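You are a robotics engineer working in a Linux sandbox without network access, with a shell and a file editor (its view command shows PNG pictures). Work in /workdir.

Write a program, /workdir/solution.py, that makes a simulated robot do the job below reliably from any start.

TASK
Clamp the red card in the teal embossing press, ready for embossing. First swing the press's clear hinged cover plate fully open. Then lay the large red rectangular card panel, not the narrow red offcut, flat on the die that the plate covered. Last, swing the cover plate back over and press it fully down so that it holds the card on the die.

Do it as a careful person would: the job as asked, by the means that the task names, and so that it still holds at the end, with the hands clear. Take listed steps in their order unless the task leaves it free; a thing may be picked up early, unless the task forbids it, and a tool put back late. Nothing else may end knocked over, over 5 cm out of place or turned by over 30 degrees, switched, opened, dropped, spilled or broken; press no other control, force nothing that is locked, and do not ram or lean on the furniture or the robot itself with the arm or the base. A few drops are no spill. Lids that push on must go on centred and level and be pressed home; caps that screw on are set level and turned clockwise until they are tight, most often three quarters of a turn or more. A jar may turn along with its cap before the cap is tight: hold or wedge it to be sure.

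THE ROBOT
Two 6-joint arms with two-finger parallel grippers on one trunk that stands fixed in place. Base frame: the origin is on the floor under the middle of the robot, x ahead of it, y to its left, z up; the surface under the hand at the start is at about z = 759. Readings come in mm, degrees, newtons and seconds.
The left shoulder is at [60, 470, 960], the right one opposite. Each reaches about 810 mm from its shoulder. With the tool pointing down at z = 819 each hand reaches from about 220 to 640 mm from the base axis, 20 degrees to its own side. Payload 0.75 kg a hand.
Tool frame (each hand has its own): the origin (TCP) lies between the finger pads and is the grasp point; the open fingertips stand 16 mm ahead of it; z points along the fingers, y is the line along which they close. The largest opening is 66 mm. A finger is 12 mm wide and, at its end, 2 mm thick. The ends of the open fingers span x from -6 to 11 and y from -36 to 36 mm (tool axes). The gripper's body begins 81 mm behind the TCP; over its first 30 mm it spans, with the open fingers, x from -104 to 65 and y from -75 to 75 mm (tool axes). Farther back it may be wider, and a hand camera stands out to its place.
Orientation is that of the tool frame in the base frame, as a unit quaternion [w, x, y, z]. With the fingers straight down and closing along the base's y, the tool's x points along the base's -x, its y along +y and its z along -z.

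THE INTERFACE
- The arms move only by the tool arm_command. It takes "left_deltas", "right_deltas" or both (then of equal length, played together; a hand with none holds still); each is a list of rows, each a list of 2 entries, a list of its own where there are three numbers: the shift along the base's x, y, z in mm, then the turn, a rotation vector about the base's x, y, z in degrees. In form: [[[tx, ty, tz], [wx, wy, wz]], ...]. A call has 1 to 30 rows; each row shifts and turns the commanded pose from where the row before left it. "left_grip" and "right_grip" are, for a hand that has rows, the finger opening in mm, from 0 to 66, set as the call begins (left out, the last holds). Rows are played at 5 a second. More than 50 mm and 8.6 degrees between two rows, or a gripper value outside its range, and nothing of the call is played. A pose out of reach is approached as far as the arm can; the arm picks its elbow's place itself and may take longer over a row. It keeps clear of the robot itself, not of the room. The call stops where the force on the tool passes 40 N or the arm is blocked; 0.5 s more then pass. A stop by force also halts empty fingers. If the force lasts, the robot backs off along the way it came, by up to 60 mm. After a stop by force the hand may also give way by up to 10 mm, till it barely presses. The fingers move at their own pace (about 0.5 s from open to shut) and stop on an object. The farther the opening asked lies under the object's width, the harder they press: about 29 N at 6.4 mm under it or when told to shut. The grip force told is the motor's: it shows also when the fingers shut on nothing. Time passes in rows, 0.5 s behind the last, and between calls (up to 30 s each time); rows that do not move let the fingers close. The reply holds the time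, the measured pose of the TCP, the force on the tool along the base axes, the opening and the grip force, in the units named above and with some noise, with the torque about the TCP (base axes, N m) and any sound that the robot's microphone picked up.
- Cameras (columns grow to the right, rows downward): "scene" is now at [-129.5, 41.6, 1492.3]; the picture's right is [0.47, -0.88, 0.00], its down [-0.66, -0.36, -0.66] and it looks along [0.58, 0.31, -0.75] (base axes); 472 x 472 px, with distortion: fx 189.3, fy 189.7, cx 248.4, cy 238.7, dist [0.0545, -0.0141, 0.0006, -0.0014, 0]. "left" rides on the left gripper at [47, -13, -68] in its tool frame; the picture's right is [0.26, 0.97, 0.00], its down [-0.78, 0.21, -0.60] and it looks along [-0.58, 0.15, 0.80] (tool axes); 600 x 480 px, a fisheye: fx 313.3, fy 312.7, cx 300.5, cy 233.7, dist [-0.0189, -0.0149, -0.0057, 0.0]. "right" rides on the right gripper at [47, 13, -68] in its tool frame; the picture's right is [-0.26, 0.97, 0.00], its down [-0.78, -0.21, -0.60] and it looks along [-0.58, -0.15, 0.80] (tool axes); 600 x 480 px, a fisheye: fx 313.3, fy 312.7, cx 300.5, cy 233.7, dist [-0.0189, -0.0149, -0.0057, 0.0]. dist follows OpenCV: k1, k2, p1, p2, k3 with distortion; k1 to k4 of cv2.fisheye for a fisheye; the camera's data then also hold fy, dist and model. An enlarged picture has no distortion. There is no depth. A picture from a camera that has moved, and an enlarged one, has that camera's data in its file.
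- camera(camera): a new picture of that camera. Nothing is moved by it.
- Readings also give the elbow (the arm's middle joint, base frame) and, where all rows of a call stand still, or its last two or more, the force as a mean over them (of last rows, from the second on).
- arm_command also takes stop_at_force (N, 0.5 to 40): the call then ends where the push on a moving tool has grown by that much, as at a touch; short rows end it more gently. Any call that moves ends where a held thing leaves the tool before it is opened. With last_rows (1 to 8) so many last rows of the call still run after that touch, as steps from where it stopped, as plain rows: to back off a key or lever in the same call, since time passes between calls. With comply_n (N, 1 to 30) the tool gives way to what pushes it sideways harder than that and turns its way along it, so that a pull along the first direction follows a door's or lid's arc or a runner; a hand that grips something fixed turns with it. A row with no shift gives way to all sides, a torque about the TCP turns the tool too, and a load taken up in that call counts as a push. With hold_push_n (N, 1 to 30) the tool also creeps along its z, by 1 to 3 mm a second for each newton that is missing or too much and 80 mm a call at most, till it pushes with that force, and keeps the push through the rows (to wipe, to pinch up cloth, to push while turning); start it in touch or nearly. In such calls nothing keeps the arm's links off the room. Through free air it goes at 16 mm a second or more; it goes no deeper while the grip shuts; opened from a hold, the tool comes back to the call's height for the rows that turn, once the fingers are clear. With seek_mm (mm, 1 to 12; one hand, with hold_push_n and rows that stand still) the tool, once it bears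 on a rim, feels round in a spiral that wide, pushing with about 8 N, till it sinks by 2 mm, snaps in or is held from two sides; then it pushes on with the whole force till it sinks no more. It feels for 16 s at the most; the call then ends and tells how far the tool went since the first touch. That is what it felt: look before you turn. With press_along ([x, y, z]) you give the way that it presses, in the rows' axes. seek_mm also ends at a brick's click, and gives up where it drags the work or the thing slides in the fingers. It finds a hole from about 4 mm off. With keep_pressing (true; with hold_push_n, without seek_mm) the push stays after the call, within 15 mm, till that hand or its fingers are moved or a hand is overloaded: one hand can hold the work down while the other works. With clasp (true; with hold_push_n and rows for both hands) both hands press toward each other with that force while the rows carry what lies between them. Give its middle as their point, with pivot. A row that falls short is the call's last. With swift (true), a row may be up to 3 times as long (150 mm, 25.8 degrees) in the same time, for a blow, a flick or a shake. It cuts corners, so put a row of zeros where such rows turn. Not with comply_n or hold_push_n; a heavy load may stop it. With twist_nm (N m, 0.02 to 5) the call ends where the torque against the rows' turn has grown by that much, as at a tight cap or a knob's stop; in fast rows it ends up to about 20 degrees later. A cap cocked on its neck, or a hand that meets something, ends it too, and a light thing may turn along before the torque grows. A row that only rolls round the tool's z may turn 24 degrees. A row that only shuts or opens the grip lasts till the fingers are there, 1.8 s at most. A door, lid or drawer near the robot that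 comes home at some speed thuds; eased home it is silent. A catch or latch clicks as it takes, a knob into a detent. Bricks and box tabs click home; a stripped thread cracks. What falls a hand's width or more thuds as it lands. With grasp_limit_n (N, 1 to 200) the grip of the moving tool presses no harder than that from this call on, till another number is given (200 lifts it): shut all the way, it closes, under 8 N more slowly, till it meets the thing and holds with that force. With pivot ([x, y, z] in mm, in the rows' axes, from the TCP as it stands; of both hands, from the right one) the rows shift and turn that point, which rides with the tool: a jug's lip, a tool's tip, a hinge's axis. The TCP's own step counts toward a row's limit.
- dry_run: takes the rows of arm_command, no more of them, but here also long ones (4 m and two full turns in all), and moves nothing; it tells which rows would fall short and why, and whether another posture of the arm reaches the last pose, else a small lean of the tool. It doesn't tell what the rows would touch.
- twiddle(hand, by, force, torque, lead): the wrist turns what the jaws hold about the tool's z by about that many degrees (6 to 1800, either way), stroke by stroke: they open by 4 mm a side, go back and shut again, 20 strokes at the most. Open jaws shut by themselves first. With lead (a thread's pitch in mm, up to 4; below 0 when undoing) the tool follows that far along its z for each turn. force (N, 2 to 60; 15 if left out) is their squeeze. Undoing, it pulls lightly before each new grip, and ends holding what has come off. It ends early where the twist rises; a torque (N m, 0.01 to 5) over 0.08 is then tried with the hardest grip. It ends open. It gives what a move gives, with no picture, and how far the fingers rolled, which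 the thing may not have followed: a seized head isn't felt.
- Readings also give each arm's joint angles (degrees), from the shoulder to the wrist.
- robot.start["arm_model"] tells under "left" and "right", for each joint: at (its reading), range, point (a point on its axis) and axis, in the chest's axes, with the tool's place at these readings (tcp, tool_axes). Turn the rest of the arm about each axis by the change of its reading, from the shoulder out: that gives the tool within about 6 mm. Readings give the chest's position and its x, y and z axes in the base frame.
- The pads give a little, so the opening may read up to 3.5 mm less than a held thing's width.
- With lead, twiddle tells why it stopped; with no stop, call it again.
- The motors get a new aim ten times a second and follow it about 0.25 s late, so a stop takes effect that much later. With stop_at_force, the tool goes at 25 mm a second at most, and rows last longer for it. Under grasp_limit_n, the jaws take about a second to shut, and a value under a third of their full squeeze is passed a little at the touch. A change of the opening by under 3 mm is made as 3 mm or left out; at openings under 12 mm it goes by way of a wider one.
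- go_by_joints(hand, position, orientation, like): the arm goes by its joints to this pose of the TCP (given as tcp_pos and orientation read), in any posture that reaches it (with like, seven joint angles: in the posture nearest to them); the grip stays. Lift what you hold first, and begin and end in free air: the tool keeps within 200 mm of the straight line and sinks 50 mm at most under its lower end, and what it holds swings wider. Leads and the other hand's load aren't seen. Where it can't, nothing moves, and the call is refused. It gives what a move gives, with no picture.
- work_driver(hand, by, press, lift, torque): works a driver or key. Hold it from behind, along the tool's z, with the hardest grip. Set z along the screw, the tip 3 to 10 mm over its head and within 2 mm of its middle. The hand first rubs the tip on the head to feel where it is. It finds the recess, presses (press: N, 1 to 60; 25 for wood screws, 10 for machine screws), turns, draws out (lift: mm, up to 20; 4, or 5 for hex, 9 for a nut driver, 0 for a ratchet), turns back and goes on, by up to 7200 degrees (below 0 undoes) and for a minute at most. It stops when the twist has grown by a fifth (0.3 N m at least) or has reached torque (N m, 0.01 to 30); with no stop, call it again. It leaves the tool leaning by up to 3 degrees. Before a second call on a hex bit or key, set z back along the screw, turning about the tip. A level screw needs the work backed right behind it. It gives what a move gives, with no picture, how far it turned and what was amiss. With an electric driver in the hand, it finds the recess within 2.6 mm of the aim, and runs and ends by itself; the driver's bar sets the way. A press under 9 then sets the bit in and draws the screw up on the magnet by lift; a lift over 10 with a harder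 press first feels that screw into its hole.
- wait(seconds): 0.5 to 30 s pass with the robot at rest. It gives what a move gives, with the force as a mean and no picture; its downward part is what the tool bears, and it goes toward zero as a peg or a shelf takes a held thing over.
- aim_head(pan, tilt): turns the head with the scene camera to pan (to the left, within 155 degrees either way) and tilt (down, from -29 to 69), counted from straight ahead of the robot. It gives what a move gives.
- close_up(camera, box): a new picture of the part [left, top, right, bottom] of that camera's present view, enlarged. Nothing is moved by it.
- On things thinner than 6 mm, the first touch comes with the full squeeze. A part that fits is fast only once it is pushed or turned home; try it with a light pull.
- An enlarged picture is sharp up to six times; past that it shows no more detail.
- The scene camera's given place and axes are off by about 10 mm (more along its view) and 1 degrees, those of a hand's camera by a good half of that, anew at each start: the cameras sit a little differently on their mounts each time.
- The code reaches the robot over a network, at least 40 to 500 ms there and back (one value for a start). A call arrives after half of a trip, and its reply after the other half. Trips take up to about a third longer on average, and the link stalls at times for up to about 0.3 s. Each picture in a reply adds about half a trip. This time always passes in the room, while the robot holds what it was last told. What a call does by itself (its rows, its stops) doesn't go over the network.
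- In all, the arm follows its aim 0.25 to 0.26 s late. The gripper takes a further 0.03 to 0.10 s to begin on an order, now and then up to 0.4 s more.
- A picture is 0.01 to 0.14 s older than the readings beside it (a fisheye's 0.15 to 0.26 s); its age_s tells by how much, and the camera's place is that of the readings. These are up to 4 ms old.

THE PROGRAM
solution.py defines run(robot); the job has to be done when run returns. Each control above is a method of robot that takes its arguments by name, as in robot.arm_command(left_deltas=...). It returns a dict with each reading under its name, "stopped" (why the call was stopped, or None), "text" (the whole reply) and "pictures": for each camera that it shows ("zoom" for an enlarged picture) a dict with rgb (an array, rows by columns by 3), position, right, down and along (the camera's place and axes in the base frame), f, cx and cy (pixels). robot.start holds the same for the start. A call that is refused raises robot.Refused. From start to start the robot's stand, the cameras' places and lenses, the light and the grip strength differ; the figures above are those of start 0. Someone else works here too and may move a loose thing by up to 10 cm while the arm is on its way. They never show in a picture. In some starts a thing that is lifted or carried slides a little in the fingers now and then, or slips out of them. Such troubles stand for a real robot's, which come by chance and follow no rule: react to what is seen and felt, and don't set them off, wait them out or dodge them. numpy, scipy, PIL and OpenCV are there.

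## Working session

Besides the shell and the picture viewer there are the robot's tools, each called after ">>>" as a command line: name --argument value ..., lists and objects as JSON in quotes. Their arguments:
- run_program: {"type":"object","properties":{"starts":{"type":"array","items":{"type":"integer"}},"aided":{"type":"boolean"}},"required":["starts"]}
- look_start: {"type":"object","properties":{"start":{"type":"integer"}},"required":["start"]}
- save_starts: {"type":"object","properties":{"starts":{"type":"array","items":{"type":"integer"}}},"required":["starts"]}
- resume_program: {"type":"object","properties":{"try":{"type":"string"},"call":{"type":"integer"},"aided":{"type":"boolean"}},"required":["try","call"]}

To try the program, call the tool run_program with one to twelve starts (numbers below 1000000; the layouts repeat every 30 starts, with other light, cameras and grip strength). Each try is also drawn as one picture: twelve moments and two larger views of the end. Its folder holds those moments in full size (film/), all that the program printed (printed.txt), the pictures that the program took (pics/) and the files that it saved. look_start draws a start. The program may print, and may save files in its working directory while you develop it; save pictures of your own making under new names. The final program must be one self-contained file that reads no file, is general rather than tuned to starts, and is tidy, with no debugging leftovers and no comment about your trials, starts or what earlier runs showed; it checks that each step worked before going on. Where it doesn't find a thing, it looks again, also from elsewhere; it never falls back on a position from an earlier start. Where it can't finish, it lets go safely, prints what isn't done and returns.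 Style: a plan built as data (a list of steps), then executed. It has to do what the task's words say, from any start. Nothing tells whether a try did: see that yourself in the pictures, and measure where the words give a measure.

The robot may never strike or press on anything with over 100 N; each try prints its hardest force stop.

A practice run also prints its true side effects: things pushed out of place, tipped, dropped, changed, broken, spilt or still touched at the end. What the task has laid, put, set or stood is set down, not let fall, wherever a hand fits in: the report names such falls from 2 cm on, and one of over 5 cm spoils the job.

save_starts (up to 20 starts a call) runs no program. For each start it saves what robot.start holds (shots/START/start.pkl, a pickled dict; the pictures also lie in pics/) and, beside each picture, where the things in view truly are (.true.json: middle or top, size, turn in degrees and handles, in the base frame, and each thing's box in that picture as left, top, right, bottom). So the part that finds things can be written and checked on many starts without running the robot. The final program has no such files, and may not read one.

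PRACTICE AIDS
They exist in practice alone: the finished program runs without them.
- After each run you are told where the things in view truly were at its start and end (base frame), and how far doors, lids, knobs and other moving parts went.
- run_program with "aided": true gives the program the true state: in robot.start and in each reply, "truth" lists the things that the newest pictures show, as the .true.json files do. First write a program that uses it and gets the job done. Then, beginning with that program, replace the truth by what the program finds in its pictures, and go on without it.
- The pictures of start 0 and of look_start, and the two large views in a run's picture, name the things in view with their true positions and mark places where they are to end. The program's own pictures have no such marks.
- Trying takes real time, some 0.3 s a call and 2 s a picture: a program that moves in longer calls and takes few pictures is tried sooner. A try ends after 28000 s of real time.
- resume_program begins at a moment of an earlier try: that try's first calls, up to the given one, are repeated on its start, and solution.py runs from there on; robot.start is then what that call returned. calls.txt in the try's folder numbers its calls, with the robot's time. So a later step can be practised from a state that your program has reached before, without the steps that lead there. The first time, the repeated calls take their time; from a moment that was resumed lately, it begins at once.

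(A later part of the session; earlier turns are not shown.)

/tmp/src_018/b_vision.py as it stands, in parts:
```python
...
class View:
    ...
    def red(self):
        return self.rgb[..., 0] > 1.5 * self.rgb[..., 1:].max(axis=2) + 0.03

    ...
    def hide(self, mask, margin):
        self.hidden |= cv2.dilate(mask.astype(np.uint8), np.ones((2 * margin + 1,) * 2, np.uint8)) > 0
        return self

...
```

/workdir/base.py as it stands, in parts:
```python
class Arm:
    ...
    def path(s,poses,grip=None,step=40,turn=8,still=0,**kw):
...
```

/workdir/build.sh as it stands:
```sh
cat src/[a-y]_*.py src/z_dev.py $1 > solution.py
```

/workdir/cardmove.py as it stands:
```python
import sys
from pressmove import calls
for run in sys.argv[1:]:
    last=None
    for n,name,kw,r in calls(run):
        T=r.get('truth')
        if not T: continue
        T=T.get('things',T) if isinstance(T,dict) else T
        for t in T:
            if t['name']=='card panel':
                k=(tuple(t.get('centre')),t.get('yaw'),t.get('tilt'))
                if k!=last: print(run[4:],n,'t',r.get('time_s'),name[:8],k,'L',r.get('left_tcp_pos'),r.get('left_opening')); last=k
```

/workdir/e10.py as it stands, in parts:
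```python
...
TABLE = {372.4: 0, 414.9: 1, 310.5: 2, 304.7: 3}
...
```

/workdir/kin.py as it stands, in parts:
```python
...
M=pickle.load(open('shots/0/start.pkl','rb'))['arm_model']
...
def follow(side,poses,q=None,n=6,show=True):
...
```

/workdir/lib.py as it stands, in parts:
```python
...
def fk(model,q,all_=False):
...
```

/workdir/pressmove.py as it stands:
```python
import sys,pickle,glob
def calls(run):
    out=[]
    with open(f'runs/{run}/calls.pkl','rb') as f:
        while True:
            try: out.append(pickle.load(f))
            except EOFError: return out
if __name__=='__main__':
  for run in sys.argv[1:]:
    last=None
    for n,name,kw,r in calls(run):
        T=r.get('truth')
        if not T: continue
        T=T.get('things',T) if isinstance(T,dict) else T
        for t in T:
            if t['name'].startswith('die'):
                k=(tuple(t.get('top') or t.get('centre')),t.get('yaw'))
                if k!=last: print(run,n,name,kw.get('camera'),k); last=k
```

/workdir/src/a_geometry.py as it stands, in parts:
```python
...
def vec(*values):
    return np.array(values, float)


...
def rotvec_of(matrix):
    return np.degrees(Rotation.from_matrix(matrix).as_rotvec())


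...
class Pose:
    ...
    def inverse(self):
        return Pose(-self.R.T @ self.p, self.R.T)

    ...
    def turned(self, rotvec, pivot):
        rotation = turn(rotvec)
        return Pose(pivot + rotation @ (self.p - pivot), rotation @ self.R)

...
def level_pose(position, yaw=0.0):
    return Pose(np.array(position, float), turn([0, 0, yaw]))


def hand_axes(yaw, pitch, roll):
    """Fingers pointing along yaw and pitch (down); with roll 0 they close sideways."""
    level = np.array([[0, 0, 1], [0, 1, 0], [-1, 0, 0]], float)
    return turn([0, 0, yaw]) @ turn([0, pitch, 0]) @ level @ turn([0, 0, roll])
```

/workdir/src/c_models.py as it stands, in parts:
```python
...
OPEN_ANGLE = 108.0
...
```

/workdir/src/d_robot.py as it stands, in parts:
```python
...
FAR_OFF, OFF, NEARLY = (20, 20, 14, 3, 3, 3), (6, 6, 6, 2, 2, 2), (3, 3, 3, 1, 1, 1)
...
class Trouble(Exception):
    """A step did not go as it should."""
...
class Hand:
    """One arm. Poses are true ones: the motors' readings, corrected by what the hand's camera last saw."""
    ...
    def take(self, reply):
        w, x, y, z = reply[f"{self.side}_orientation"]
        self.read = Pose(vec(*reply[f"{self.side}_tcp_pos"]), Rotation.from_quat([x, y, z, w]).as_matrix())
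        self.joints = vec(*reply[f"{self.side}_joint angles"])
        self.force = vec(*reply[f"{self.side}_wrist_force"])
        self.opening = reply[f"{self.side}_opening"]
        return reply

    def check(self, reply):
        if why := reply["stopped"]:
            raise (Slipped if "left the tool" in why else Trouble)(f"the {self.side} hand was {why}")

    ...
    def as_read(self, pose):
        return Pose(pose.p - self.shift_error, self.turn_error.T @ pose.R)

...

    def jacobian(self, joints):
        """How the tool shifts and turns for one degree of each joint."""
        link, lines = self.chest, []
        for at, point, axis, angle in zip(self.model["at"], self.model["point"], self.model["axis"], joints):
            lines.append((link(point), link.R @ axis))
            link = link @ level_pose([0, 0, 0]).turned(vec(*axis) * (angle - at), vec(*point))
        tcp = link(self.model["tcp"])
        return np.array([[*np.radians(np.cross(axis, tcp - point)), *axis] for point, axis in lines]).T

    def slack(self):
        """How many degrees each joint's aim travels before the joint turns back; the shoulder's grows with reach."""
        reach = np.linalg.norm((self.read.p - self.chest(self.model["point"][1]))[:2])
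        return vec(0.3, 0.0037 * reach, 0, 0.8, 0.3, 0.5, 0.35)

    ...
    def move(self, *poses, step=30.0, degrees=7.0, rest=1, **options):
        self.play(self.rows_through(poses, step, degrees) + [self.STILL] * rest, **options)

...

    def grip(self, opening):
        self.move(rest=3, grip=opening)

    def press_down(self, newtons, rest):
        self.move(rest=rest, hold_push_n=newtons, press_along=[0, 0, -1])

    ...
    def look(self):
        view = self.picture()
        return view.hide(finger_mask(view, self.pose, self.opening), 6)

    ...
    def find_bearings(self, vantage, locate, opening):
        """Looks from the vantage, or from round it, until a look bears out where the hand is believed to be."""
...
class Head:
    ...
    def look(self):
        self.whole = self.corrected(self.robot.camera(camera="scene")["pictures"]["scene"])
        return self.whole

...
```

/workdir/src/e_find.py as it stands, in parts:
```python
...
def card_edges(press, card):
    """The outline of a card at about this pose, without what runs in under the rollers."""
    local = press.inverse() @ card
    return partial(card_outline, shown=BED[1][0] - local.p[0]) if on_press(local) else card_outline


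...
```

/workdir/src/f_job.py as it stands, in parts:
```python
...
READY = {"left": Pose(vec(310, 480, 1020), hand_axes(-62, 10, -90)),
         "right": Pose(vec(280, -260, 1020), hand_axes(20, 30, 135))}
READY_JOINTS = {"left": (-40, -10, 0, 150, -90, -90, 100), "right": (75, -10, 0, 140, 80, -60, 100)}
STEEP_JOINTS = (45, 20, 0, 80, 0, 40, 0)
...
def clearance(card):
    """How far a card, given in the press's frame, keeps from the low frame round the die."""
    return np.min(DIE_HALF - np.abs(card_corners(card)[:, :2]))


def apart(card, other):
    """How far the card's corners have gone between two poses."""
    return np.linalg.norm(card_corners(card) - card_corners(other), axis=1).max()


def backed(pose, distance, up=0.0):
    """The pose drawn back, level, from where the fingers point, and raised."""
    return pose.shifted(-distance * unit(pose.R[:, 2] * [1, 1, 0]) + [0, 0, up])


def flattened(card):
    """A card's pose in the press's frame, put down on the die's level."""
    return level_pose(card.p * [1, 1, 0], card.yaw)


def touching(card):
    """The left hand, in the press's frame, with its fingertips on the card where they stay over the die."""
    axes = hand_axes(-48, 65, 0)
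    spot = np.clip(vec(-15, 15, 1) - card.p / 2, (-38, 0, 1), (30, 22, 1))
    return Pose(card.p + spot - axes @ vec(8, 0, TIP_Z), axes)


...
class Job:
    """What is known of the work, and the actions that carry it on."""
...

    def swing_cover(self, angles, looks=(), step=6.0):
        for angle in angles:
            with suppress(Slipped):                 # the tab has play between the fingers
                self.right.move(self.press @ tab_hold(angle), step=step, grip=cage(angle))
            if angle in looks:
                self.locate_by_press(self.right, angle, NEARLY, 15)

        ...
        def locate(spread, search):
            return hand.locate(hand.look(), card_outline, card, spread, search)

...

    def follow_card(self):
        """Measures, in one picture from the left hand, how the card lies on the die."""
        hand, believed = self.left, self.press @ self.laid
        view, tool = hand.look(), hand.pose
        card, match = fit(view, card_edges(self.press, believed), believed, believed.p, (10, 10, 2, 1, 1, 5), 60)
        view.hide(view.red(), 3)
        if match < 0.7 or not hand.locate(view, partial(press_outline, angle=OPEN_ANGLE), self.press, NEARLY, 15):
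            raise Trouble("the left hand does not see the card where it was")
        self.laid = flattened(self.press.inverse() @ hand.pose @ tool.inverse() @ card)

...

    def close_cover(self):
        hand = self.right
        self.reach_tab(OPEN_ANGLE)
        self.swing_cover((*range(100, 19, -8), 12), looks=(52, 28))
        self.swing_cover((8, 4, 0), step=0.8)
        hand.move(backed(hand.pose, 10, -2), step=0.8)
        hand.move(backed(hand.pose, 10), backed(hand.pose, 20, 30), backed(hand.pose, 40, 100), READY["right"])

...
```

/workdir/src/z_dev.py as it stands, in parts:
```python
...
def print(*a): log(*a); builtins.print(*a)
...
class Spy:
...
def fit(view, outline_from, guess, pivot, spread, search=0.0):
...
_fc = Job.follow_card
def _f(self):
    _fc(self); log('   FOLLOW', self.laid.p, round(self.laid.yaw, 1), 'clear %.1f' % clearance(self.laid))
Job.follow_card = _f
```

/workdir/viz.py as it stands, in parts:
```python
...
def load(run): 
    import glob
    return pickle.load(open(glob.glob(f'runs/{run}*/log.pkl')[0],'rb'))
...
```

>>> run_program --starts '[25,12,10,23]' --aided true

```text
start 25: the program ran to its end; ended at 334 s after 209 calls; force stops 0; side effects: none; picture: runs/028_start25/film.png
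truly, at the start (base frame, mm): press cover plate middle [403.0, 21.0, 801.0], turned to -0.0 degrees (shut 0.0, open 108.0); card panel middle [400.0, 300.0, 857.0], turned -90.0 degrees; die of the embossing press top [405.0, 20.0, 799.0], turned -90.0 degrees; floating hinge of the press cover middle [405.0, -44.0, 801.0], slid to -0.3 (shut 0.0, open 1.0); pen pot middle [400.0, 300.0, 808.0], turned -90.0 degrees; press bed middle [405.0, 22.0, 794.0], slid to 0.0 (shut 0.0, open 250.0); roller bearings middle [530.0, 20.0, 823.0], slid to -0.0 (shut 0.0, open 3.0); press roller middle [530.0, 20.0, 820.0], turned to -0.0 degrees (shut 0.0, open 360.0); press crank middle [530.0, 147.0, 809.0], turned to 0.0 degrees (shut 0.0, open 1800.0); embossing press middle [530.0, 20.0, 815.0], turned -90.0 degrees; cover of the winter card middle [648.0, 380.0, 763.0], turned to -0.0 degrees (shut 0.0, open 170.0); gift tag middle [676.0, 224.0, 769.0], turned -124.0 degrees
truly, at the end (base frame, mm): press cover plate middle [403.0, 21.0, 802.0], turned to 0.0 degrees (shut 0.0, open 108.0); card panel middle [407.0, 20.0, 799.0], turned -90.0 degrees; die of the embossing press top [405.0, 20.0, 799.0], turned -90.0 degrees; pen pot middle [400.0, 300.0, 808.0], turned -90.0 degrees; floating hinge of the press cover middle [405.0, -44.0, 802.0], slid to 0.1 (shut 0.0, open 1.0); press bed middle [405.0, 22.0, 794.0], slid to 0.0 (shut 0.0, open 250.0); paper sheet middle [581.0, 655.0, 761.0], its own corners [[560.0, 782.0, 759.0], [456.0, 688.0, 759.0], [602.0, 528.0, 762.0], [705.0, 622.0, 762.0]], 100% lying open; paper sheet middle [584.0, 660.0, 761.0], its own corners [[560.0, 786.0, 759.0], [459.0, 690.0, 759.0], [607.0, 533.0, 762.0], [708.0, 629.0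, 762.0]], 100% lying open; cover of the winter card middle [648.0, 380.0, 763.0], turned to -0.0 degrees (shut 0.0, open 170.0); winter card middle [648.0, 380.0, 762.0], turned -90.0 degrees; roller bearings middle [530.0, 20.0, 823.0], slid to -0.0 (shut 0.0, open 3.0); press roller middle [530.0, 20.0, 820.0], turned to -0.0 degrees (shut 0.0, open 360.0); press crank middle [530.0, 147.0, 809.0], turned to 0.2 degrees (shut 0.0, open 1800.0)
truly, parts that move: press cover plate turns from 0 (shut) to 108 (open) degrees: -0 at the start, -0 to 108 on the way, 0 at the end; floating hinge of the press cover slides from 0 (shut) to 1 (open) mm: -0.3 at the start, -0.6 to 1.2 on the way, 0.1 at the end; press bed slides from 0 (shut) to 250 (open) mm: 0 at the start, 0 to 0 on the way, 0 at the end; roller bearings slides from 0 (shut) to 3 (open) mm: -0 at the start, -0 to -0 on the way, -0 at the end; press roller turns from 0 (shut) to 360 (open) degrees: -0 at the start, -0 to -0 on the way, -0 at the end; press crank turns from 0 (shut) to 1800 (open) degrees: 0 at the start, 0 to 0.2 on the way, 0.2 at the end; cover of the winter card turns from 0 (shut) to 170 (open) degrees: -0 at the start, -0 to -0 on the way, -0 at the end
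The card is clamped on the die.

start 12: the program ran to its end; ended at 330 s after 210 calls; force stops 0; side effects: none; picture: runs/028_start12/film.png
truly, at the start (base frame, mm): press cover plate middle [403.0, 71.0, 801.0], turned to -0.0 degrees (shut 0.0, open 108.0); card panel middle [400.0, 350.0, 857.0], turned -90.0 degrees; die of the embossing press top [405.0, 70.0, 799.0], turned -90.0 degrees; floating hinge of the press cover middle [405.0, 6.0, 801.0], slid to -0.3 (shut 0.0, open 1.0); press bed middle [405.0, 72.0, 794.0], slid to 0.0 (shut 0.0, open 250.0); pen pot middle [400.0, 350.0, 808.0], turned -90.0 degrees; roller bearings middle [530.0, 70.0, 823.0], slid to -0.0 (shut 0.0, open 3.0); press roller middle [530.0, 70.0, 820.0], turned to -0.0 degrees (shut 0.0, open 360.0); embossing press middle [530.0, 70.0, 815.0], turned -90.0 degrees; press crank middle [530.0, 196.0, 809.0], turned to 0.0 degrees (shut 0.0, open 1800.0); cover of the winter card middle [648.0, 430.0, 763.0], turned to -0.0 degrees (shut 0.0, open 170.0); gift tag middle [676.0, 273.0, 769.0], turned -124.0 degrees; craft mat middle [700.0, 450.0, 760.0], turned -90.0 degrees; gift tag middle [697.0, 585.0, 771.0], turned -76.0 degrees; paper sheet middle [581.0, 705.0, 761.0], its own corners [[560.0, 832.0, 759.0], [457.0, 738.0, 759.0], [602.0, 578.0, 762.0], [705.0, 672.0, 762.0]], 100% lying open
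truly, at the end (base frame, mm): press cover plate middle [403.0, 71.0, 802.0], turned to 0.0 degrees (shut 0.0, open 108.0); card panel middle [404.0, 70.0, 799.0], turned -90.0 degrees; die of the embossing press top [405.0, 70.0, 799.0], turned -90.0 degrees; pen pot middle [400.0, 350.0, 808.0], turned -90.0 degrees; floating hinge of the press cover middle [405.0, 6.0, 802.0], slid to 0.1 (shut 0.0, open 1.0); press crank middle [530.0, 196.0, 809.0], turned to 0.2 degrees (shut 0.0, open 1800.0); press bed middle [405.0, 72.0, 794.0], slid to 0.0 (shut 0.0, open 250.0); cover of the winter card middle [648.0, 430.0, 763.0], turned to -0.0 degrees (shut 0.0, open 170.0)
truly, parts that move: press cover plate turns from 0 (shut) to 108 (open) degrees: -0 at the start, -0 to 108 on the way, 0 at the end; floating hinge of the press cover slides from 0 (shut) to 1 (open) mm: -0.3 at the start, -0.6 to 0.6 on the way, 0.1 at the end; press bed slides from 0 (shut) to 250 (open) mm: 0 at the start, 0 to 0 on the way, 0 at the end; roller bearings slides from 0 (shut) to 3 (open) mm: -0 at the start, -0 to -0 on the way, -0 at the end; press roller turns from 0 (shut) to 360 (open) degrees: -0 at the start, -0 to -0 on the way, 0 at the end; press crank turns from 0 (shut) to 1800 (open) degrees: 0 at the start, 0 to 0.2 on the way, 0.2 at the end; cover of the winter card turns from 0 (shut) to 170 (open) degrees: -0 at the start, -0 to -0 on the way, -0 at the end
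seat the card in the die's frame: the left hand does not see the card where it was
The card is clamped on the die.

start 10: the program ran to its end; ended at 289 s after 203 calls; force stops 0; side effects: none; picture: runs/028_start10/film.png
truly, at the start (base frame, mm): press cover plate middle [403.0, -29.0, 801.0], turned to -0.0 degrees (shut 0.0, open 108.0); card panel middle [400.0, 250.0, 857.0], turned -90.0 degrees; die of the embossing press top [405.0, -30.0, 799.0], turned -90.0 degrees; floating hinge of the press cover middle [405.0, -94.0, 801.0], slid to -0.3 (shut 0.0, open 1.0); press bed middle [405.0, -28.0, 794.0], slid to 0.0 (shut 0.0, open 250.0); pen pot middle [400.0, 250.0, 808.0], turned -90.0 degrees; roller bearings middle [530.0, -30.0, 823.0], slid to -0.0 (shut 0.0, open 3.0); press roller middle [530.0, -30.0, 820.0], turned to -0.0 degrees (shut 0.0, open 360.0); embossing press middle [530.0, -30.0, 815.0], turned -90.0 degrees; press crank middle [530.0, 96.0, 809.0], turned to 0.0 degrees (shut 0.0, open 1800.0)
truly, at the end (base frame, mm): press cover plate middle [403.0, -29.0, 802.0], turned to 0.0 degrees (shut 0.0, open 108.0); card panel middle [404.0, -31.0, 799.0], turned -90.0 degrees; die of the embossing press top [405.0, -30.0, 799.0], turned -90.0 degrees; floating hinge of the press cover middle [405.0, -94.0, 802.0], slid to 0.1 (shut 0.0, open 1.0); pen pot middle [400.0, 250.0, 808.0], turned -90.0 degrees; press bed middle [405.0, -28.0, 794.0], slid to 0.0 (shut 0.0, open 250.0); paper sheet middle [581.0, 605.0, 761.0], its own corners [[560.0, 732.0, 759.0], [457.0, 638.0, 759.0], [602.0, 478.0, 762.0], [705.0, 572.0, 762.0]], 100% lying open; paper sheet middle [584.0, 610.0, 761.0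], its own corners [[560.0, 736.0, 759.0], [459.0, 640.0, 759.0], [607.0, 483.0, 762.0], [709.0, 579.0, 762.0]], 100% lying open; roller bearings middle [530.0, -30.0, 823.0], slid to -0.0 (shut 0.0, open 3.0); press roller middle [530.0, -30.0, 820.0], turned to 0.0 degrees (shut 0.0, open 360.0); embossing press middle [530.0, -30.0, 815.0], turned -90.0 degrees; cover of the winter card middle [648.0, 330.0, 763.0], turned to -0.0 degrees (shut 0.0, open 170.0); winter card middle [648.0, 330.0, 762.0], turned -90.0 degrees
truly, parts that move: press cover plate turns from 0 (shut) to 108 (open) degrees: -0 at the start, -0 to 108 on the way, 0 at the end; floating hinge of the press cover slides from 0 (shut) to 1 (open) mm: -0.3 at the start, -0.6 to 0.1 on the way, 0.1 at the end; press bed slides from 0 (shut) to 250 (open) mm: 0 at the start, 0 to 0 on the way, 0 at the end; roller bearings slides from 0 (shut) to 3 (open) mm: -0 at the start, -0 to -0 on the way, -0 at the end; press roller turns from 0 (shut) to 360 (open) degrees: -0 at the start, -0 to -0 on the way, 0 at the end; press crank turns from 0 (shut) to 1800 (open) degrees: 0 at the start, 0 to 0.1 on the way, 0.1 at the end; cover of the winter card turns from 0 (shut) to 170 (open) degrees: -0 at the start, -0 to -0 on the way, -0 at the end
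seat the card in the die's frame: it found no way there; nothing moved
The card is clamped on the die.

start 23: the program ran to its end; ended at 325 s after 189 calls; force stops 0; side effects: none; picture: runs/028_start23/film.png
truly, at the start (base frame, mm): press cover plate middle [403.0, 21.0, 801.0], turned to -0.0 degrees (shut 0.0, open 108.0); card panel middle [400.0, 300.0, 857.0], turned -90.0 degrees; die of the embossing press top [405.0, 20.0, 799.0], turned -90.0 degrees; press bed middle [405.0, 22.0, 794.0], slid to 0.0 (shut 0.0, open 250.0); pen pot middle [400.0, 300.0, 808.0], turned -90.0 degrees; press crank middle [530.0, 146.0, 809.0], turned to 0.0 degrees (shut 0.0, open 1800.0); roller bearings middle [530.0, 20.0, 823.0], slid to -0.0 (shut 0.0, open 3.0); press roller middle [530.0, 20.0, 820.0], turned to -0.0 degrees (shut 0.0, open 360.0); embossing press middle [530.0, 20.0, 815.0], turned -90.0 degrees
truly, at the end (base frame, mm): press cover plate middle [403.0, 21.0, 802.0], turned to 0.0 degrees (shut 0.0, open 108.0); card panel middle [409.0, 23.0, 799.0], turned -90.0 degrees; die of the embossing press top [405.0, 20.0, 799.0], turned -90.0 degrees; pen pot middle [400.0, 300.0, 808.0], turned -90.0 degrees; floating hinge of the press cover middle [405.0, -44.0, 802.0], slid to 0.1 (shut 0.0, open 1.0); press bed middle [405.0, 22.0, 794.0], slid to 0.0 (shut 0.0, open 250.0); paper sheet middle [581.0, 655.0, 761.0], its own corners [[560.0, 782.0, 759.0], [457.0, 688.0, 759.0], [602.0, 528.0, 762.0], [705.0, 622.0, 762.0]], 100% lying open; paper sheet middle [584.0, 660.0, 761.0], its own corners [[560.0, 786.0, 759.0], [459.0, 690.0, 759.0], [607.0, 533.0, 762.0], [709.0, 629.0, 762.0]], 100% lying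 open
truly, parts that move: press cover plate turns from 0 (shut) to 108 (open) degrees: -0 at the start, -0 to 108 on the way, 0 at the end; press bed slides from 0 (shut) to 250 (open) mm: 0 at the start, 0 to 0 on the way, 0 at the end; press crank turns from 0 (shut) to 1800 (open) degrees: 0 at the start, 0 to 0.2 on the way, 0.2 at the end; roller bearings slides from 0 (shut) to 3 (open) mm: -0 at the start, -0 to -0 on the way, -0 at the end; press roller turns from 0 (shut) to 360 (open) degrees: -0 at the start, -0 to -0 on the way, -0 at the end; floating hinge of the press cover slides from 0 (shut) to 1 (open) mm: -0.3 at the start, -0.6 to 0.1 on the way, 0.1 at the end; cover of the winter card turns from 0 (shut) to 170 (open) degrees: -0 at the start, -0 to -0 on the way, -0 at the end
The card is clamped on the die.
```

```bash
cd /workdir && python3 summ.py 028; for s in 25 12 10 23; do echo $s; python3 cardmove.py 028_start$s | grep " \(55\|56\)\.[0-9]$" | sed 's/.*((/((/; s/ L .*//; s/\.0//g; s/[()]//g; s/ //g' | tr '\n' ' '; echo; grep "SURVEY\|SHOVE" runs/028_start$s/log.txt | tail -7 | sed 's/.*laid//; s/pressed.*//' | tr '\n' ' '; echo; done; grep -n -B3 -A6 "no way there" runs/028_start10/log.txt | cut -c1-150; grep -n -B6 "does not see" runs/028_start12/log.txt | cut -c1-150
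```

```text
028_start10 GOTLNNSNCP ([-3.2,8.3],2.8) > -2.9 -47.7 -45.9 -12.2 -0.2 3.2 > ([-1.0,-1.0],-0.0) F O17T18L18N25C18 (0.84, 'fit52', 'card_') 
      seat the card in the die's frame: it found no way there; nothing moved
028_start12 GOTLNNSNCP ([-10.6,2.9],-1.2) > -6.2 -54.6 -53.1 -0.1 1.1 3.9 > ([-1.3,0.5],-0.0) F O25T16L17N19C24 (0.58, 'fit48', 'card_') ['#195 thud']
      seat the card in the die's frame: the left hand does not see the card where it was
028_start23 GOTLNNCP ([12.5,7.3],6.1) > -11.8 -38.1 -39.0 -25.2 > ([3.7,2.8],0.5) F O20T17L17N19C21 (0.71, 'fit48', 'card_') ['#174 thud']
028_start25 GOTLNNNCP ([12.3,-3.2],1.4) > -7.4 -66.6 -67.5 -49.0 -10.6 -11.8 3.3 > ([1.9,0.3],0.4) F O22T17L16N19C20 (0.83, 'fit11', 'press') (0.72, 'fit41', 'card_') (0.74, 'fit49', 'card_') ['#193 thud']
25
418,16,800,-89,0 475,21,800,-90,1 870,-30,759,-88,0 476,22,800,-90,1 870,-30,759,-88,0 476,22,800,-90,1 870,-30,759,-88,0 477,21,800,-90,1 870,-30,759,-88,0 477,21,800,-90,1 870,-30,759,-88,0 429,23,800,-90,0 421,22,800,-90,0 422,21,800,-90,0 408,20,799,-90,0 407,20,799,-90,0 
 ([12.3, -3.2, -0.0], 1.4)  SHOVE [75.  5.  0.]  ([70.5, 2.0, -0.0], -0.3)   ([15.9, 2.4, -0.0], 0.2)   ([1.9, 0.3, -0.0], 0.4)   ([1.9, 0.3, -0.0], 0.4)   ([1.9, 0.3, -0.0], 0.4)  
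12
395,71,800,-91,0 347,80,800,-91,0 348,79,800,-91,0 401,69,799,-89,0 403,69,799,-89,0 404,69,799,-89,0 400,75,799,-90,0 401,73,799,-90,0 403,70,799,-90,0 404,70,799,-90,0 
 ([-10.6, 2.9, -0.0], -1.2)  SHOVE [-65.  10.   0.]  ([-57.8, 10.1, 0.0], -1.1)   ([-5.4, 5.2, 0.0], -0.0)   ([-1.3, 0.5, -0.0], -0.0)   ([-1.3, 0.5, -0.0], -0.0)   ([-1.3, 0.5, -0.0], -0.0)  
10
411,-23,800,-90,0 410,16,800,-95,1 410,17,800,-95,1 411,15,800,-95,0 407,-27,799,-90,0 406,-35,799,-90,0 404,-32,799,-90,0 404,-31,799,-90,0 
 ([-3.2, 8.3, -0.0], 2.8)  SHOVE [10. 55.  0.]  ([5.7, 47.1, -0.0], -5.1)   ([5.7, 47.1, -0.0], -5.1)   ([-1.0, -1.0, -0.0], -0.0)   ([-1.0, -1.0, -0.0], -0.0)   ([-1.0, -1.0, -0.0], -0.0)  
23
419,26,800,-84,1 443,42,800,-83,0 443,41,800,-82,1 409,22,799,-89,0 409,23,799,-90,0 
 None   ([12.5, 7.3, 0.0], 6.1)  SHOVE [55. 35.  0.]  ([38.0, 22.6, 0.0], 7.3)   ([3.7, 2.8, -0.0], 0.5)   ([3.7, 2.8, -0.0], 0.5)   ([3.7, 2.8, -0.0], 0.5)  
233-    fit42 card_outline 1.00 shift [-0.4  0.  -0. ] turn [ 0.1 -0.  -0.1] at [414.5  17.5 799. ] 0.3s
234-SURVEY angle 108.0 loose ([406.8, 250.8, 855.6], -0.6) held False laid ([5.7, 47.1, -0.0], -5.1) pressed False
235-STEP seat the card in the die's frame
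236:seat the card in the die's frame: it found no way there; nothing moved
237-STEP see how things stand
238-  #129 camera scene cover 108.0 bed 0.0 card [410.0, 17.0, 800.0] -95.0 1
239-  #130 close_up scene cover 108.0 bed 0.0 card [410.0, 17.0, 800.0] -95.0 1
240-    fit43 press_outline 0.67 shift [-0.5  0.1  0.6] turn [-0.2  0.2 -0. ] at [407.8 -29.4 799.6] 0.7s
241-    fit44 press_outline 0.99 shift [-0. -0.  0.] turn [-0.  0. -0.] at [408.3 -29.5 799. ] 0.7s
242-  #131 camera scene cover 108.0 bed 0.0 card [410.0, 17.0, 800.0] -95.0 1
251-  #137 t204.6 l d [ 59.6 -10.1   3.5] p [420.2, 86.2, 816.7] F [-14.1, 11.7, 3.6] op 56.2 q [46 32 96  2 29  4]  
252-  #138 t205.8 l d [ 1.9 -0.3  0. ] p [421.9, 86.1, 816.8] F [-13.0, 10.9, 4.0] op 56.2 q [46 32 95  2 29  4]  
253-      miss [-1.8  0.4 -0.2] [0.2 0.2 0.7]
254-  #139 t206.6 l d [0 0 0] p [422.3, 86.2, 816.9] F [-8.9, 8.6, 4.2] op 56.2 q [46 32 95  2 29  4]  
255-  #140 camera left cover 108.0 bed 0.0 card [404.0, 69.0, 799.0] -89.0 0
256-    fit48 card_outline 0.58 shift [-9.  -9.6  0.7] turn [-0.2  0.1  1.5] at [351.6  69.4 799.7] 0.3s
257:seat the card in the die's frame: the left hand does not see the card where it was
```

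```bash
cd /workdir && grep -l "no way" runs/*/printed.txt | while read f; do echo $f; cat $f | head -3; d=$(dirname $f); n=$(grep -n "no way" $d/log.txt | head -1 | cut -d: -f1); head -$n $d/log.txt | grep " q \[" | tail -2 | cut -c1-140; done; sed -n 243,252p runs/028_start10/log.txt | grep " q \[" | head -2 | cut -c1-140; cat > k4.py <<'E'
import sys,glob,pickle,numpy as np
from pressmove import calls
from lib import fk
np.set_printoptions(precision=0,suppress=True,linewidth=150)
for run in sys.argv[1:]:
    last=None;M=None
    for n,name,kw,r in calls(run):
        if name=='start': M=r['arm_model']
        if name=='go_by_joints':
            s=kw['hand'];q0=np.array(last[s+'_joint angles']);q1=np.array(r[s+'_joint angles'])
            P=np.array([fk(M[s],q0+(q1-q0)*t)[0] for t in np.linspace(0,1,21)])
            d=P[-1]-P[0];t=np.clip((P-P[0])@d/(d@d),0,1);dev=np.linalg.norm(P-P[0]-t[:,None]*d,axis=1).max()
            print(run[4:],n,s[0],q0[[0,1,3,4,5,6]],q1[[0,1,3,4,5,6]],'dev %.0f sink %.0f'%(dev,min(P[0,2],P[-1,2])-P[:,2].min()),'dt %.1f'%(r['time_s']-last['time_s']))
        if 'left_joint angles' in r: last=r
E
python3 k4.py 028_start10 027_start12
```

```text
runs/017_start4/printed.txt
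seat the card in the die's frame: it found no way there; nothing moved
The card is clamped on the die.
  #113 t175.7 l d [ 1.3 -2.7 74. ] p [391.2, -7.8, 855.3] F [-0.1, 1.9, -9.4] op 43.9 q [56 38 77 -4 43 15]  
  #114 t179.7 l d [-30.6  32.5 135.7] p [364.4, 18.2, 996.4] F [0.1, 1.5, -8.3] op 43.9 q [57 22 74 -4 60 15]  
runs/028_start10/printed.txt
seat the card in the die's frame: it found no way there; nothing moved
The card is clamped on the die.
  #122 t164.7 l d [-32.1 -19.2 173.2] p [359.7, 5.5, 990.4] F [0.5, 2.0, -9.4] op 56.1 q [58 23 76 -3 56 16]  
  #123 t168.6 l d [0 0 0] p [308.0, 482.1, 1020.5] F [9.1, 7.2, -4.8] op 56.1 q [ -51   -7  143 -110  -97  136]  
  #134 t177.7 l d [0 0 0] p [366.5, 51.4, 984.9] F [-10.9, 14.8, -4.2] op 56.1 q [54 16 86 -1 53 12]  
  #135 t179.7 l d [ 30.  -33.3 -91.7] p [391.2, 18.5, 892.8] F [-11.6, 14.5, 0.2] op 56.1 q [54 29 84  0 41 11]  
start10 7 r [ 19. -19. 116.   1.  83.  19.] [ 69. -32. 147. 108. -43.  50.] dev 122 sink 0 dt 4.0
start10 8 l [-21. -19. 110.  -0.  88.  59.] [ -49.   -6.  140. -112.  -97.  132.] dev 213 sink 2 dt 4.4
start10 104 l [ 70.  10. 130.  57. -50.  56.] [ -51.   -6.  141. -108.  -96.  133.] dev 189 sink 0 dt 4.0
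start10 110 l [ -51.   -6.  141. -108.  -96.  133.] [58. 20. 80. -8. 55. 19.] dev 276 sink 0 dt 7.0
start10 123 l [58. 23. 76. -3. 56. 16.] [ -51.   -7.  143. -110.  -97.  136.] dev 295 sink 0 dt 3.9
start10 134 l [ -51.   -7.  143. -110.  -97.  136.] [54. 16. 86. -1. 53. 12.] dev 272 sink 0 dt 9.1
start10 154 l [54. 17. 84.  0. 54. 11.] [ -51.   -6.  143. -110.  -97.  136.] dev 278 sink 0 dt 3.8
start12 7 r [ 19. -19. 115.   1.  84.  18.] [ 69. -32. 147. 108. -43.  50.] dev 127 sink 0 dt 4.4
start12 8 l [-20. -19. 111.  -1.  89.  60.] [ -49.   -6.  140. -112.  -97.  132.] dev 215 sink 3 dt 4.9
start12 98 l [ 60.   1. 145.  41. -46.  69.] [ -51.   -5.  142. -111.  -95.  134.] dev 151 sink 0 dt 3.9
start12 104 l [ -51.   -5.  142. -111.  -95.  134.] [44. 14. 90.  2. 52. -0.] dev 257 sink 0 dt 7.1
start12 116 l [45. 15. 89.  3. 53.  2.] [ -53.   -7.  143. -113.  -97.  136.] dev 268 sink 0 dt 3.8
start12 122 l [ -53.   -7.  143. -113.  -97.  136.] [ 48.   7. 100.   1.  50.   5.] dev 248 sink 0 dt 7.4
start12 136 l [48.  9. 97.  1. 52.  6.] [ -53.   -8.  142. -113.  -96.  136.] dev 254 sink 0 dt 3.8
```

```bash
cd /workdir && cat > k5.py <<'E'
from kin import *
m=M['left'];qR=np.array([-51,-6,0,141,-108,-96,133.])
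def dev(q0,q1):
    P=np.array([fk(m,q0+(q1-q0)*t)[0] for t in np.linspace(0,1,21)]);d=P[-1]-P[0];t=np.clip((P-P[0])@d/(d@d),0,1)
    return np.linalg.norm(P-P[0]-t[:,None]*d,axis=1).max(),P[:,0].max(),P[:,2].min()
for p in ((300,560,1050),(380,480,1020),(400,400,1020),(430,470,1020),(420,330,1020)):
  for yaw,pitch in ((80,90),(-48,65),(-48,80)):
    q=follow('left',[('',Pose(vec(*p),hand_axes(yaw,pitch,0)))],q=np.array([0,-19,0,110,0,88,0.]),show=False)
    print(p,yaw,pitch,q[[0,1,3,4,5,6]],np.array(dev(qR,q)))
print(np.array(dev(qR,np.array([58,20,0,80,-8,55,19.]))))
E
python3 k5.py
```

```text
(300, 560, 1050) 80 90 [-21. -19. 112.   0.  88.  59.] [ 214.  450. 1021.]
(300, 560, 1050) -48 65 [-40. -22. 118.  25.  84. -90.] [ 230.  424. 1017.]
(300, 560, 1050) -48 80 [-28. -21. 114.  10.  85. -77.] [ 219.  439. 1023.]
(380, 480, 1020) 80 90 [ -2.  -7. 105.   0.  81.  78.] [ 221.  496. 1010.]
(380, 480, 1020) -48 65 [-15. -15. 117.  24.  68. -71.] [ 231.  462. 1003.]
(380, 480, 1020) -48 80 [ -7. -11. 110.   8.  75. -57.] [ 223.  483. 1010.]
(400, 400, 1020) 80 90 [ 12.  -2. 100.   0.  82.  92.] [ 241.  530. 1010.]
(400, 400, 1020) -48 65 [  1. -13. 115.  20.  61. -54.] [ 223.  495. 1011.]
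(400, 400, 1020) -48 80 [  8.  -7. 106.   7.  73. -42.] [ 233.  517. 1012.]
(430, 470, 1020) 80 90 [-0.  2. 95.  0. 83. 80.] [ 226.  523. 1011.]
(430, 470, 1020) -48 65 [-11.  -6. 108.  23.  66. -67.] [ 232.  487. 1005.]
(430, 470, 1020) -48 80 [ -4.  -2. 100.   8.  75. -54.] [ 226.  510. 1010.]
(420, 330, 1020) 80 90 [ 21.   6.  91.   0.  84. 101.] [ 254.  565. 1011.]
(420, 330, 1020) -48 65 [ 14.  -7. 110.  16.  58. -40.] [ 222.  530. 1016.]
(420, 330, 1020) -48 80 [ 19.  -0.  98.   5.  73. -30.] [ 240.  552. 1014.]
[275. 608. 990.]
```

```bash
cd /workdir && grep -n -A12 "^def fk" lib.py; python3 - <<'E'
p='/workdir/src/d_robot.py'; s=open(p).read()
old=s[s.index("    def jacobian"):s.index("    def slack")]
new='''    def arm_at(self, joints):
        """The tool's pose, as it would be read, and each joint's place and axis at these joint angles."""
        link, lines = self.chest, []
        for at, point, axis, angle in zip(self.model["at"], self.model["point"], self.model["axis"], joints):
            lines.append((link(point), link.R @ axis))
            link = link @ level_pose([0, 0, 0]).turned(vec(*axis) * (angle - at), vec(*point))
        return link @ Pose(vec(*self.model["tcp"]), np.transpose(self.model["tool_axes"])), lines

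    def jacobian(self, joints):
        """How the tool shifts and turns for one degree of each joint."""
        tool, lines = self.arm_at(joints)
        return np.array([[*np.radians(np.cross(axis, tool.p - point)), *axis] for point, axis in lines]).T

'''
s=s.replace(old,new)
old=s[s.index("    def swing"):s.index("    def grip(")]
new='''    def go_by_joints(self, read, joints):
        before, (x, y, z, w) = self.joints, Rotation.from_matrix(read.R).as_quat().tolist()
        reply = self.take(self.robot.go_by_joints(hand=self.side, position=read.p.tolist(),
                                                  orientation=[w, x, y, z], like=vec(*joints).tolist()))
        self.way = np.clip(self.joints - before, -1, 1)
        self.check(reply)

    def swing(self, pose, joints):
        """Goes to the pose in the posture nearest to these joint angles; by halves if the arc is too wide."""
        try:
            self.go_by_joints(self.as_read(pose), joints)
        except self.robot.Refused:
            halfway = (self.joints + joints) / 2
            self.go_by_joints(self.arm_at(halfway)[0], halfway)
            self.go_by_joints(self.as_read(pose), joints)

'''
s=s.replace(old,new); open(p,'w').write(s)

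p='/workdir/src/f_job.py'; s=open(p).read()
old=s[s.index("    def follow_card"):s.index("    def close_cover")]
new='''    def follow_card(self, guess):
        """Measures, in one picture from the left hand, how the card lies on the die."""
        hand, believed = self.left, self.press @ guess
        view, tool = hand.look(), hand.pose
        card, match = fit(view, card_edges(self.press, believed), believed, believed.p, (10, 10, 2, 1, 1, 5), 60)
        view.hide(view.red(), 3)
        if match < 0.78 or not hand.locate(view, partial(press_outline, angle=OPEN_ANGLE), self.press, NEARLY, 15):
            raise Trouble("the left hand does not see the card where it was")
        self.laid = flattened(self.press.inverse() @ hand.pose @ tool.inverse() @ card)

    def seat_card(self):
        """Slides the card to the middle of the die, with two fingertips pressed on it."""
        hand = self.left
        over = self.press @ touching(self.laid)
        hand.swing(backed(over, 40, 170), STEEP_JOINTS)
        hand.find_bearings(backed(over, 0, 70), partial(self.locate_by_press, hand, OPEN_ANGLE), 56)
        for _ in range(3):
            aimed_at, over = self.laid, self.press @ touching(self.laid)
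            hand.move(backed(over, 0, 35), backed(over, 0, 12), step=12)
            self.follow_card(aimed_at)
            if apart(self.laid, aimed_at) < 8:
                break
        hand.press_down(3, rest=12)
        self.follow_card(self.laid)
        end = over.p - self.press.R @ aimed_at.p
        for _ in range(6):
            goal = self.press @ self.laid.inverse() @ self.press.inverse() @ hand.pose
            if clearance(self.laid) > 1.5 or np.linalg.norm(goal.p - end) > 20:
                break
            hand.move(goal, step=2, degrees=1)
            self.follow_card(level_pose([0, 0, 0], self.laid.yaw))
        hand.move(backed(hand.pose, 0, 70), backed(over, 40, 170), step=15)
        hand.swing(READY["left"], READY_JOINTS["left"])

'''
s=s.replace(old,new); open(p,'w').write(s)
p='/workdir/src/z_dev.py'; s=open(p).read()
s=s.replace("def _f(self):\n    _fc(self);","def _f(self, g):\n    _fc(self, g);"); open(p,'w').write(s)
E
for d in runs/019* runs/02[0357]*; do awk '/STEP seat/{f=1} /STEP swing the cover plate back/{f=0} f' $d/log.txt | grep -B1 "card_outline" | grep -A1 "camera left" | grep card_outline | awk '{print $3}'; done | sort | uniq -c | tr '\n' ';'
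cat src/[a-y]_*.py > /tmp/sol.py; python3 - <<'E'
import pickle,sys,numpy as np
sys.path.insert(0,'/tmp'); import sol
class R: start=pickle.load(open('/workdir/shots/3/start.pkl','rb'))
for s in('left','right'):
    h=sol.Hand(R,s); T=h.arm_at(h.joints)[0]; print(T.p-h.read.p, sol.rotvec_of(T.R@h.read.R.T), np.array(h.model['tool_axes']).round(2).tolist())
from pressmove import calls
for n,name,kw,r in calls('028_start10'):
    if name=='start': R.start=r; h=sol.Hand(R,'left')
    if name=='go_by_joints' and kw['hand']=='left':
        h.take(r); T=h.arm_at(h.joints)[0]; print((T.p-h.read.p).round(1), sol.rotvec_of(T.R@h.read.R.T).round(1))
E
```

```text
49:def fk(model,q,all_=False):
50-    R=np.eye(3);t=np.zeros(3);pts=[]
51-    for a,pt,ax,qi in zip(model['at'],model['point'],model['axis'],q):
52-        pt=np.array(pt);ax=np.array(ax)
53-        pts.append(R@pt+t+[0,0,960])
54-        if not ax.any(): continue
55-        Ri=rv(unit(ax)*(qi-a)); t=t+R@(pt-Ri@pt); R=R@Ri
56-    p=R@np.array(model['tcp'])+t+[0,0,960]; T=R@np.array(model['tool_axes']).T
57-    return (p,T,pts) if all_ else (p,T)
58-def ik(model,p,R,q0):
59-    from scipy.optimize import least_squares
60-    idx=[0,1,3,4,5,6]; rg=np.array(model['range'])[idx]
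61-    def full(x):
    109 1.00;[-0.00049066  0.05349005 -0.25927668] [-0.05168866  0.14594405  0.02009594] [[-1.0, 0.0, 0.01], [0.0, 1.0, 0.0], [-0.01, 0.0, -1.0]]
[-0.22540763  0.25047979 -0.49582007] [-0.08751229  0.06728685  0.05615468] [[-1.0, -0.0, 0.01], [-0.0, 1.0, -0.01], [-0.01, -0.01, -1.0]]
[-0.   0.3  0.1] [ 0.  -0.   0.1]
[ 0.2  0.  -0.3] [0.1 0.  0. ]
[-0.2 -0.3  0.4] [-0.1  0.1 -0.1]
[ 0.2  0.2 -0.2] [0.  0.1 0. ]
[ 0.1  0.  -0. ] [ 0. -0.  0.]
[-0.1 -0.1  0. ] [ 0.   0.1 -0.1]
```

```bash
cd /workdir && sed -i 's/if match < 0.78 or not hand.locate/if match < 0.85 or not hand.locate/' src/f_job.py && cat > e11.py <<'E'
def MODE(start): return TABLE[min(TABLE, key=lambda k: abs(k - start['left_tcp_pos'][0]))]
_gbj = Hand.go_by_joints; _sw = Hand.swing
def _swing(self, pose, joints):
    self.refuse = MODE(self.robot.start) == 1; _sw(self, pose, joints)
def _g(self, read, joints):
    if self.refuse:
        self.refuse = False; raise self.robot.Refused('forced')
    _gbj(self, read, joints)
Hand.swing, Hand.go_by_joints = _swing, _g
_rel = Job.release_card
def _rl(self):
    if MODE(self.left.robot.start) == 0: raise Trouble('forced')
    _rel(self)
Job.release_card = _rl
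_slc = Job.see_laid_card
def _s(self, guess, gain=1):
    if gain == 4 and not getattr(self, 'faked', False):
        self.faked = True; return None
    return _slc(self, guess, gain)
Job.see_laid_card = _s
_run = run
def run(robot): _run(Spy(robot))
E
python3 - <<'E'
import pickle
T={pickle.load(open(f'/workdir/shots/{s}/start.pkl','rb'))['left_tcp_pos'][0]:k for s,k in ((3,0),(4,1),(12,1))}
print(T); open('/workdir/e11.py','a').write(f'TABLE = {T}\n')
E
sh build.sh e11.py
```

```text
{321.0: 0, 302.4: 1, 414.9: 1}
```

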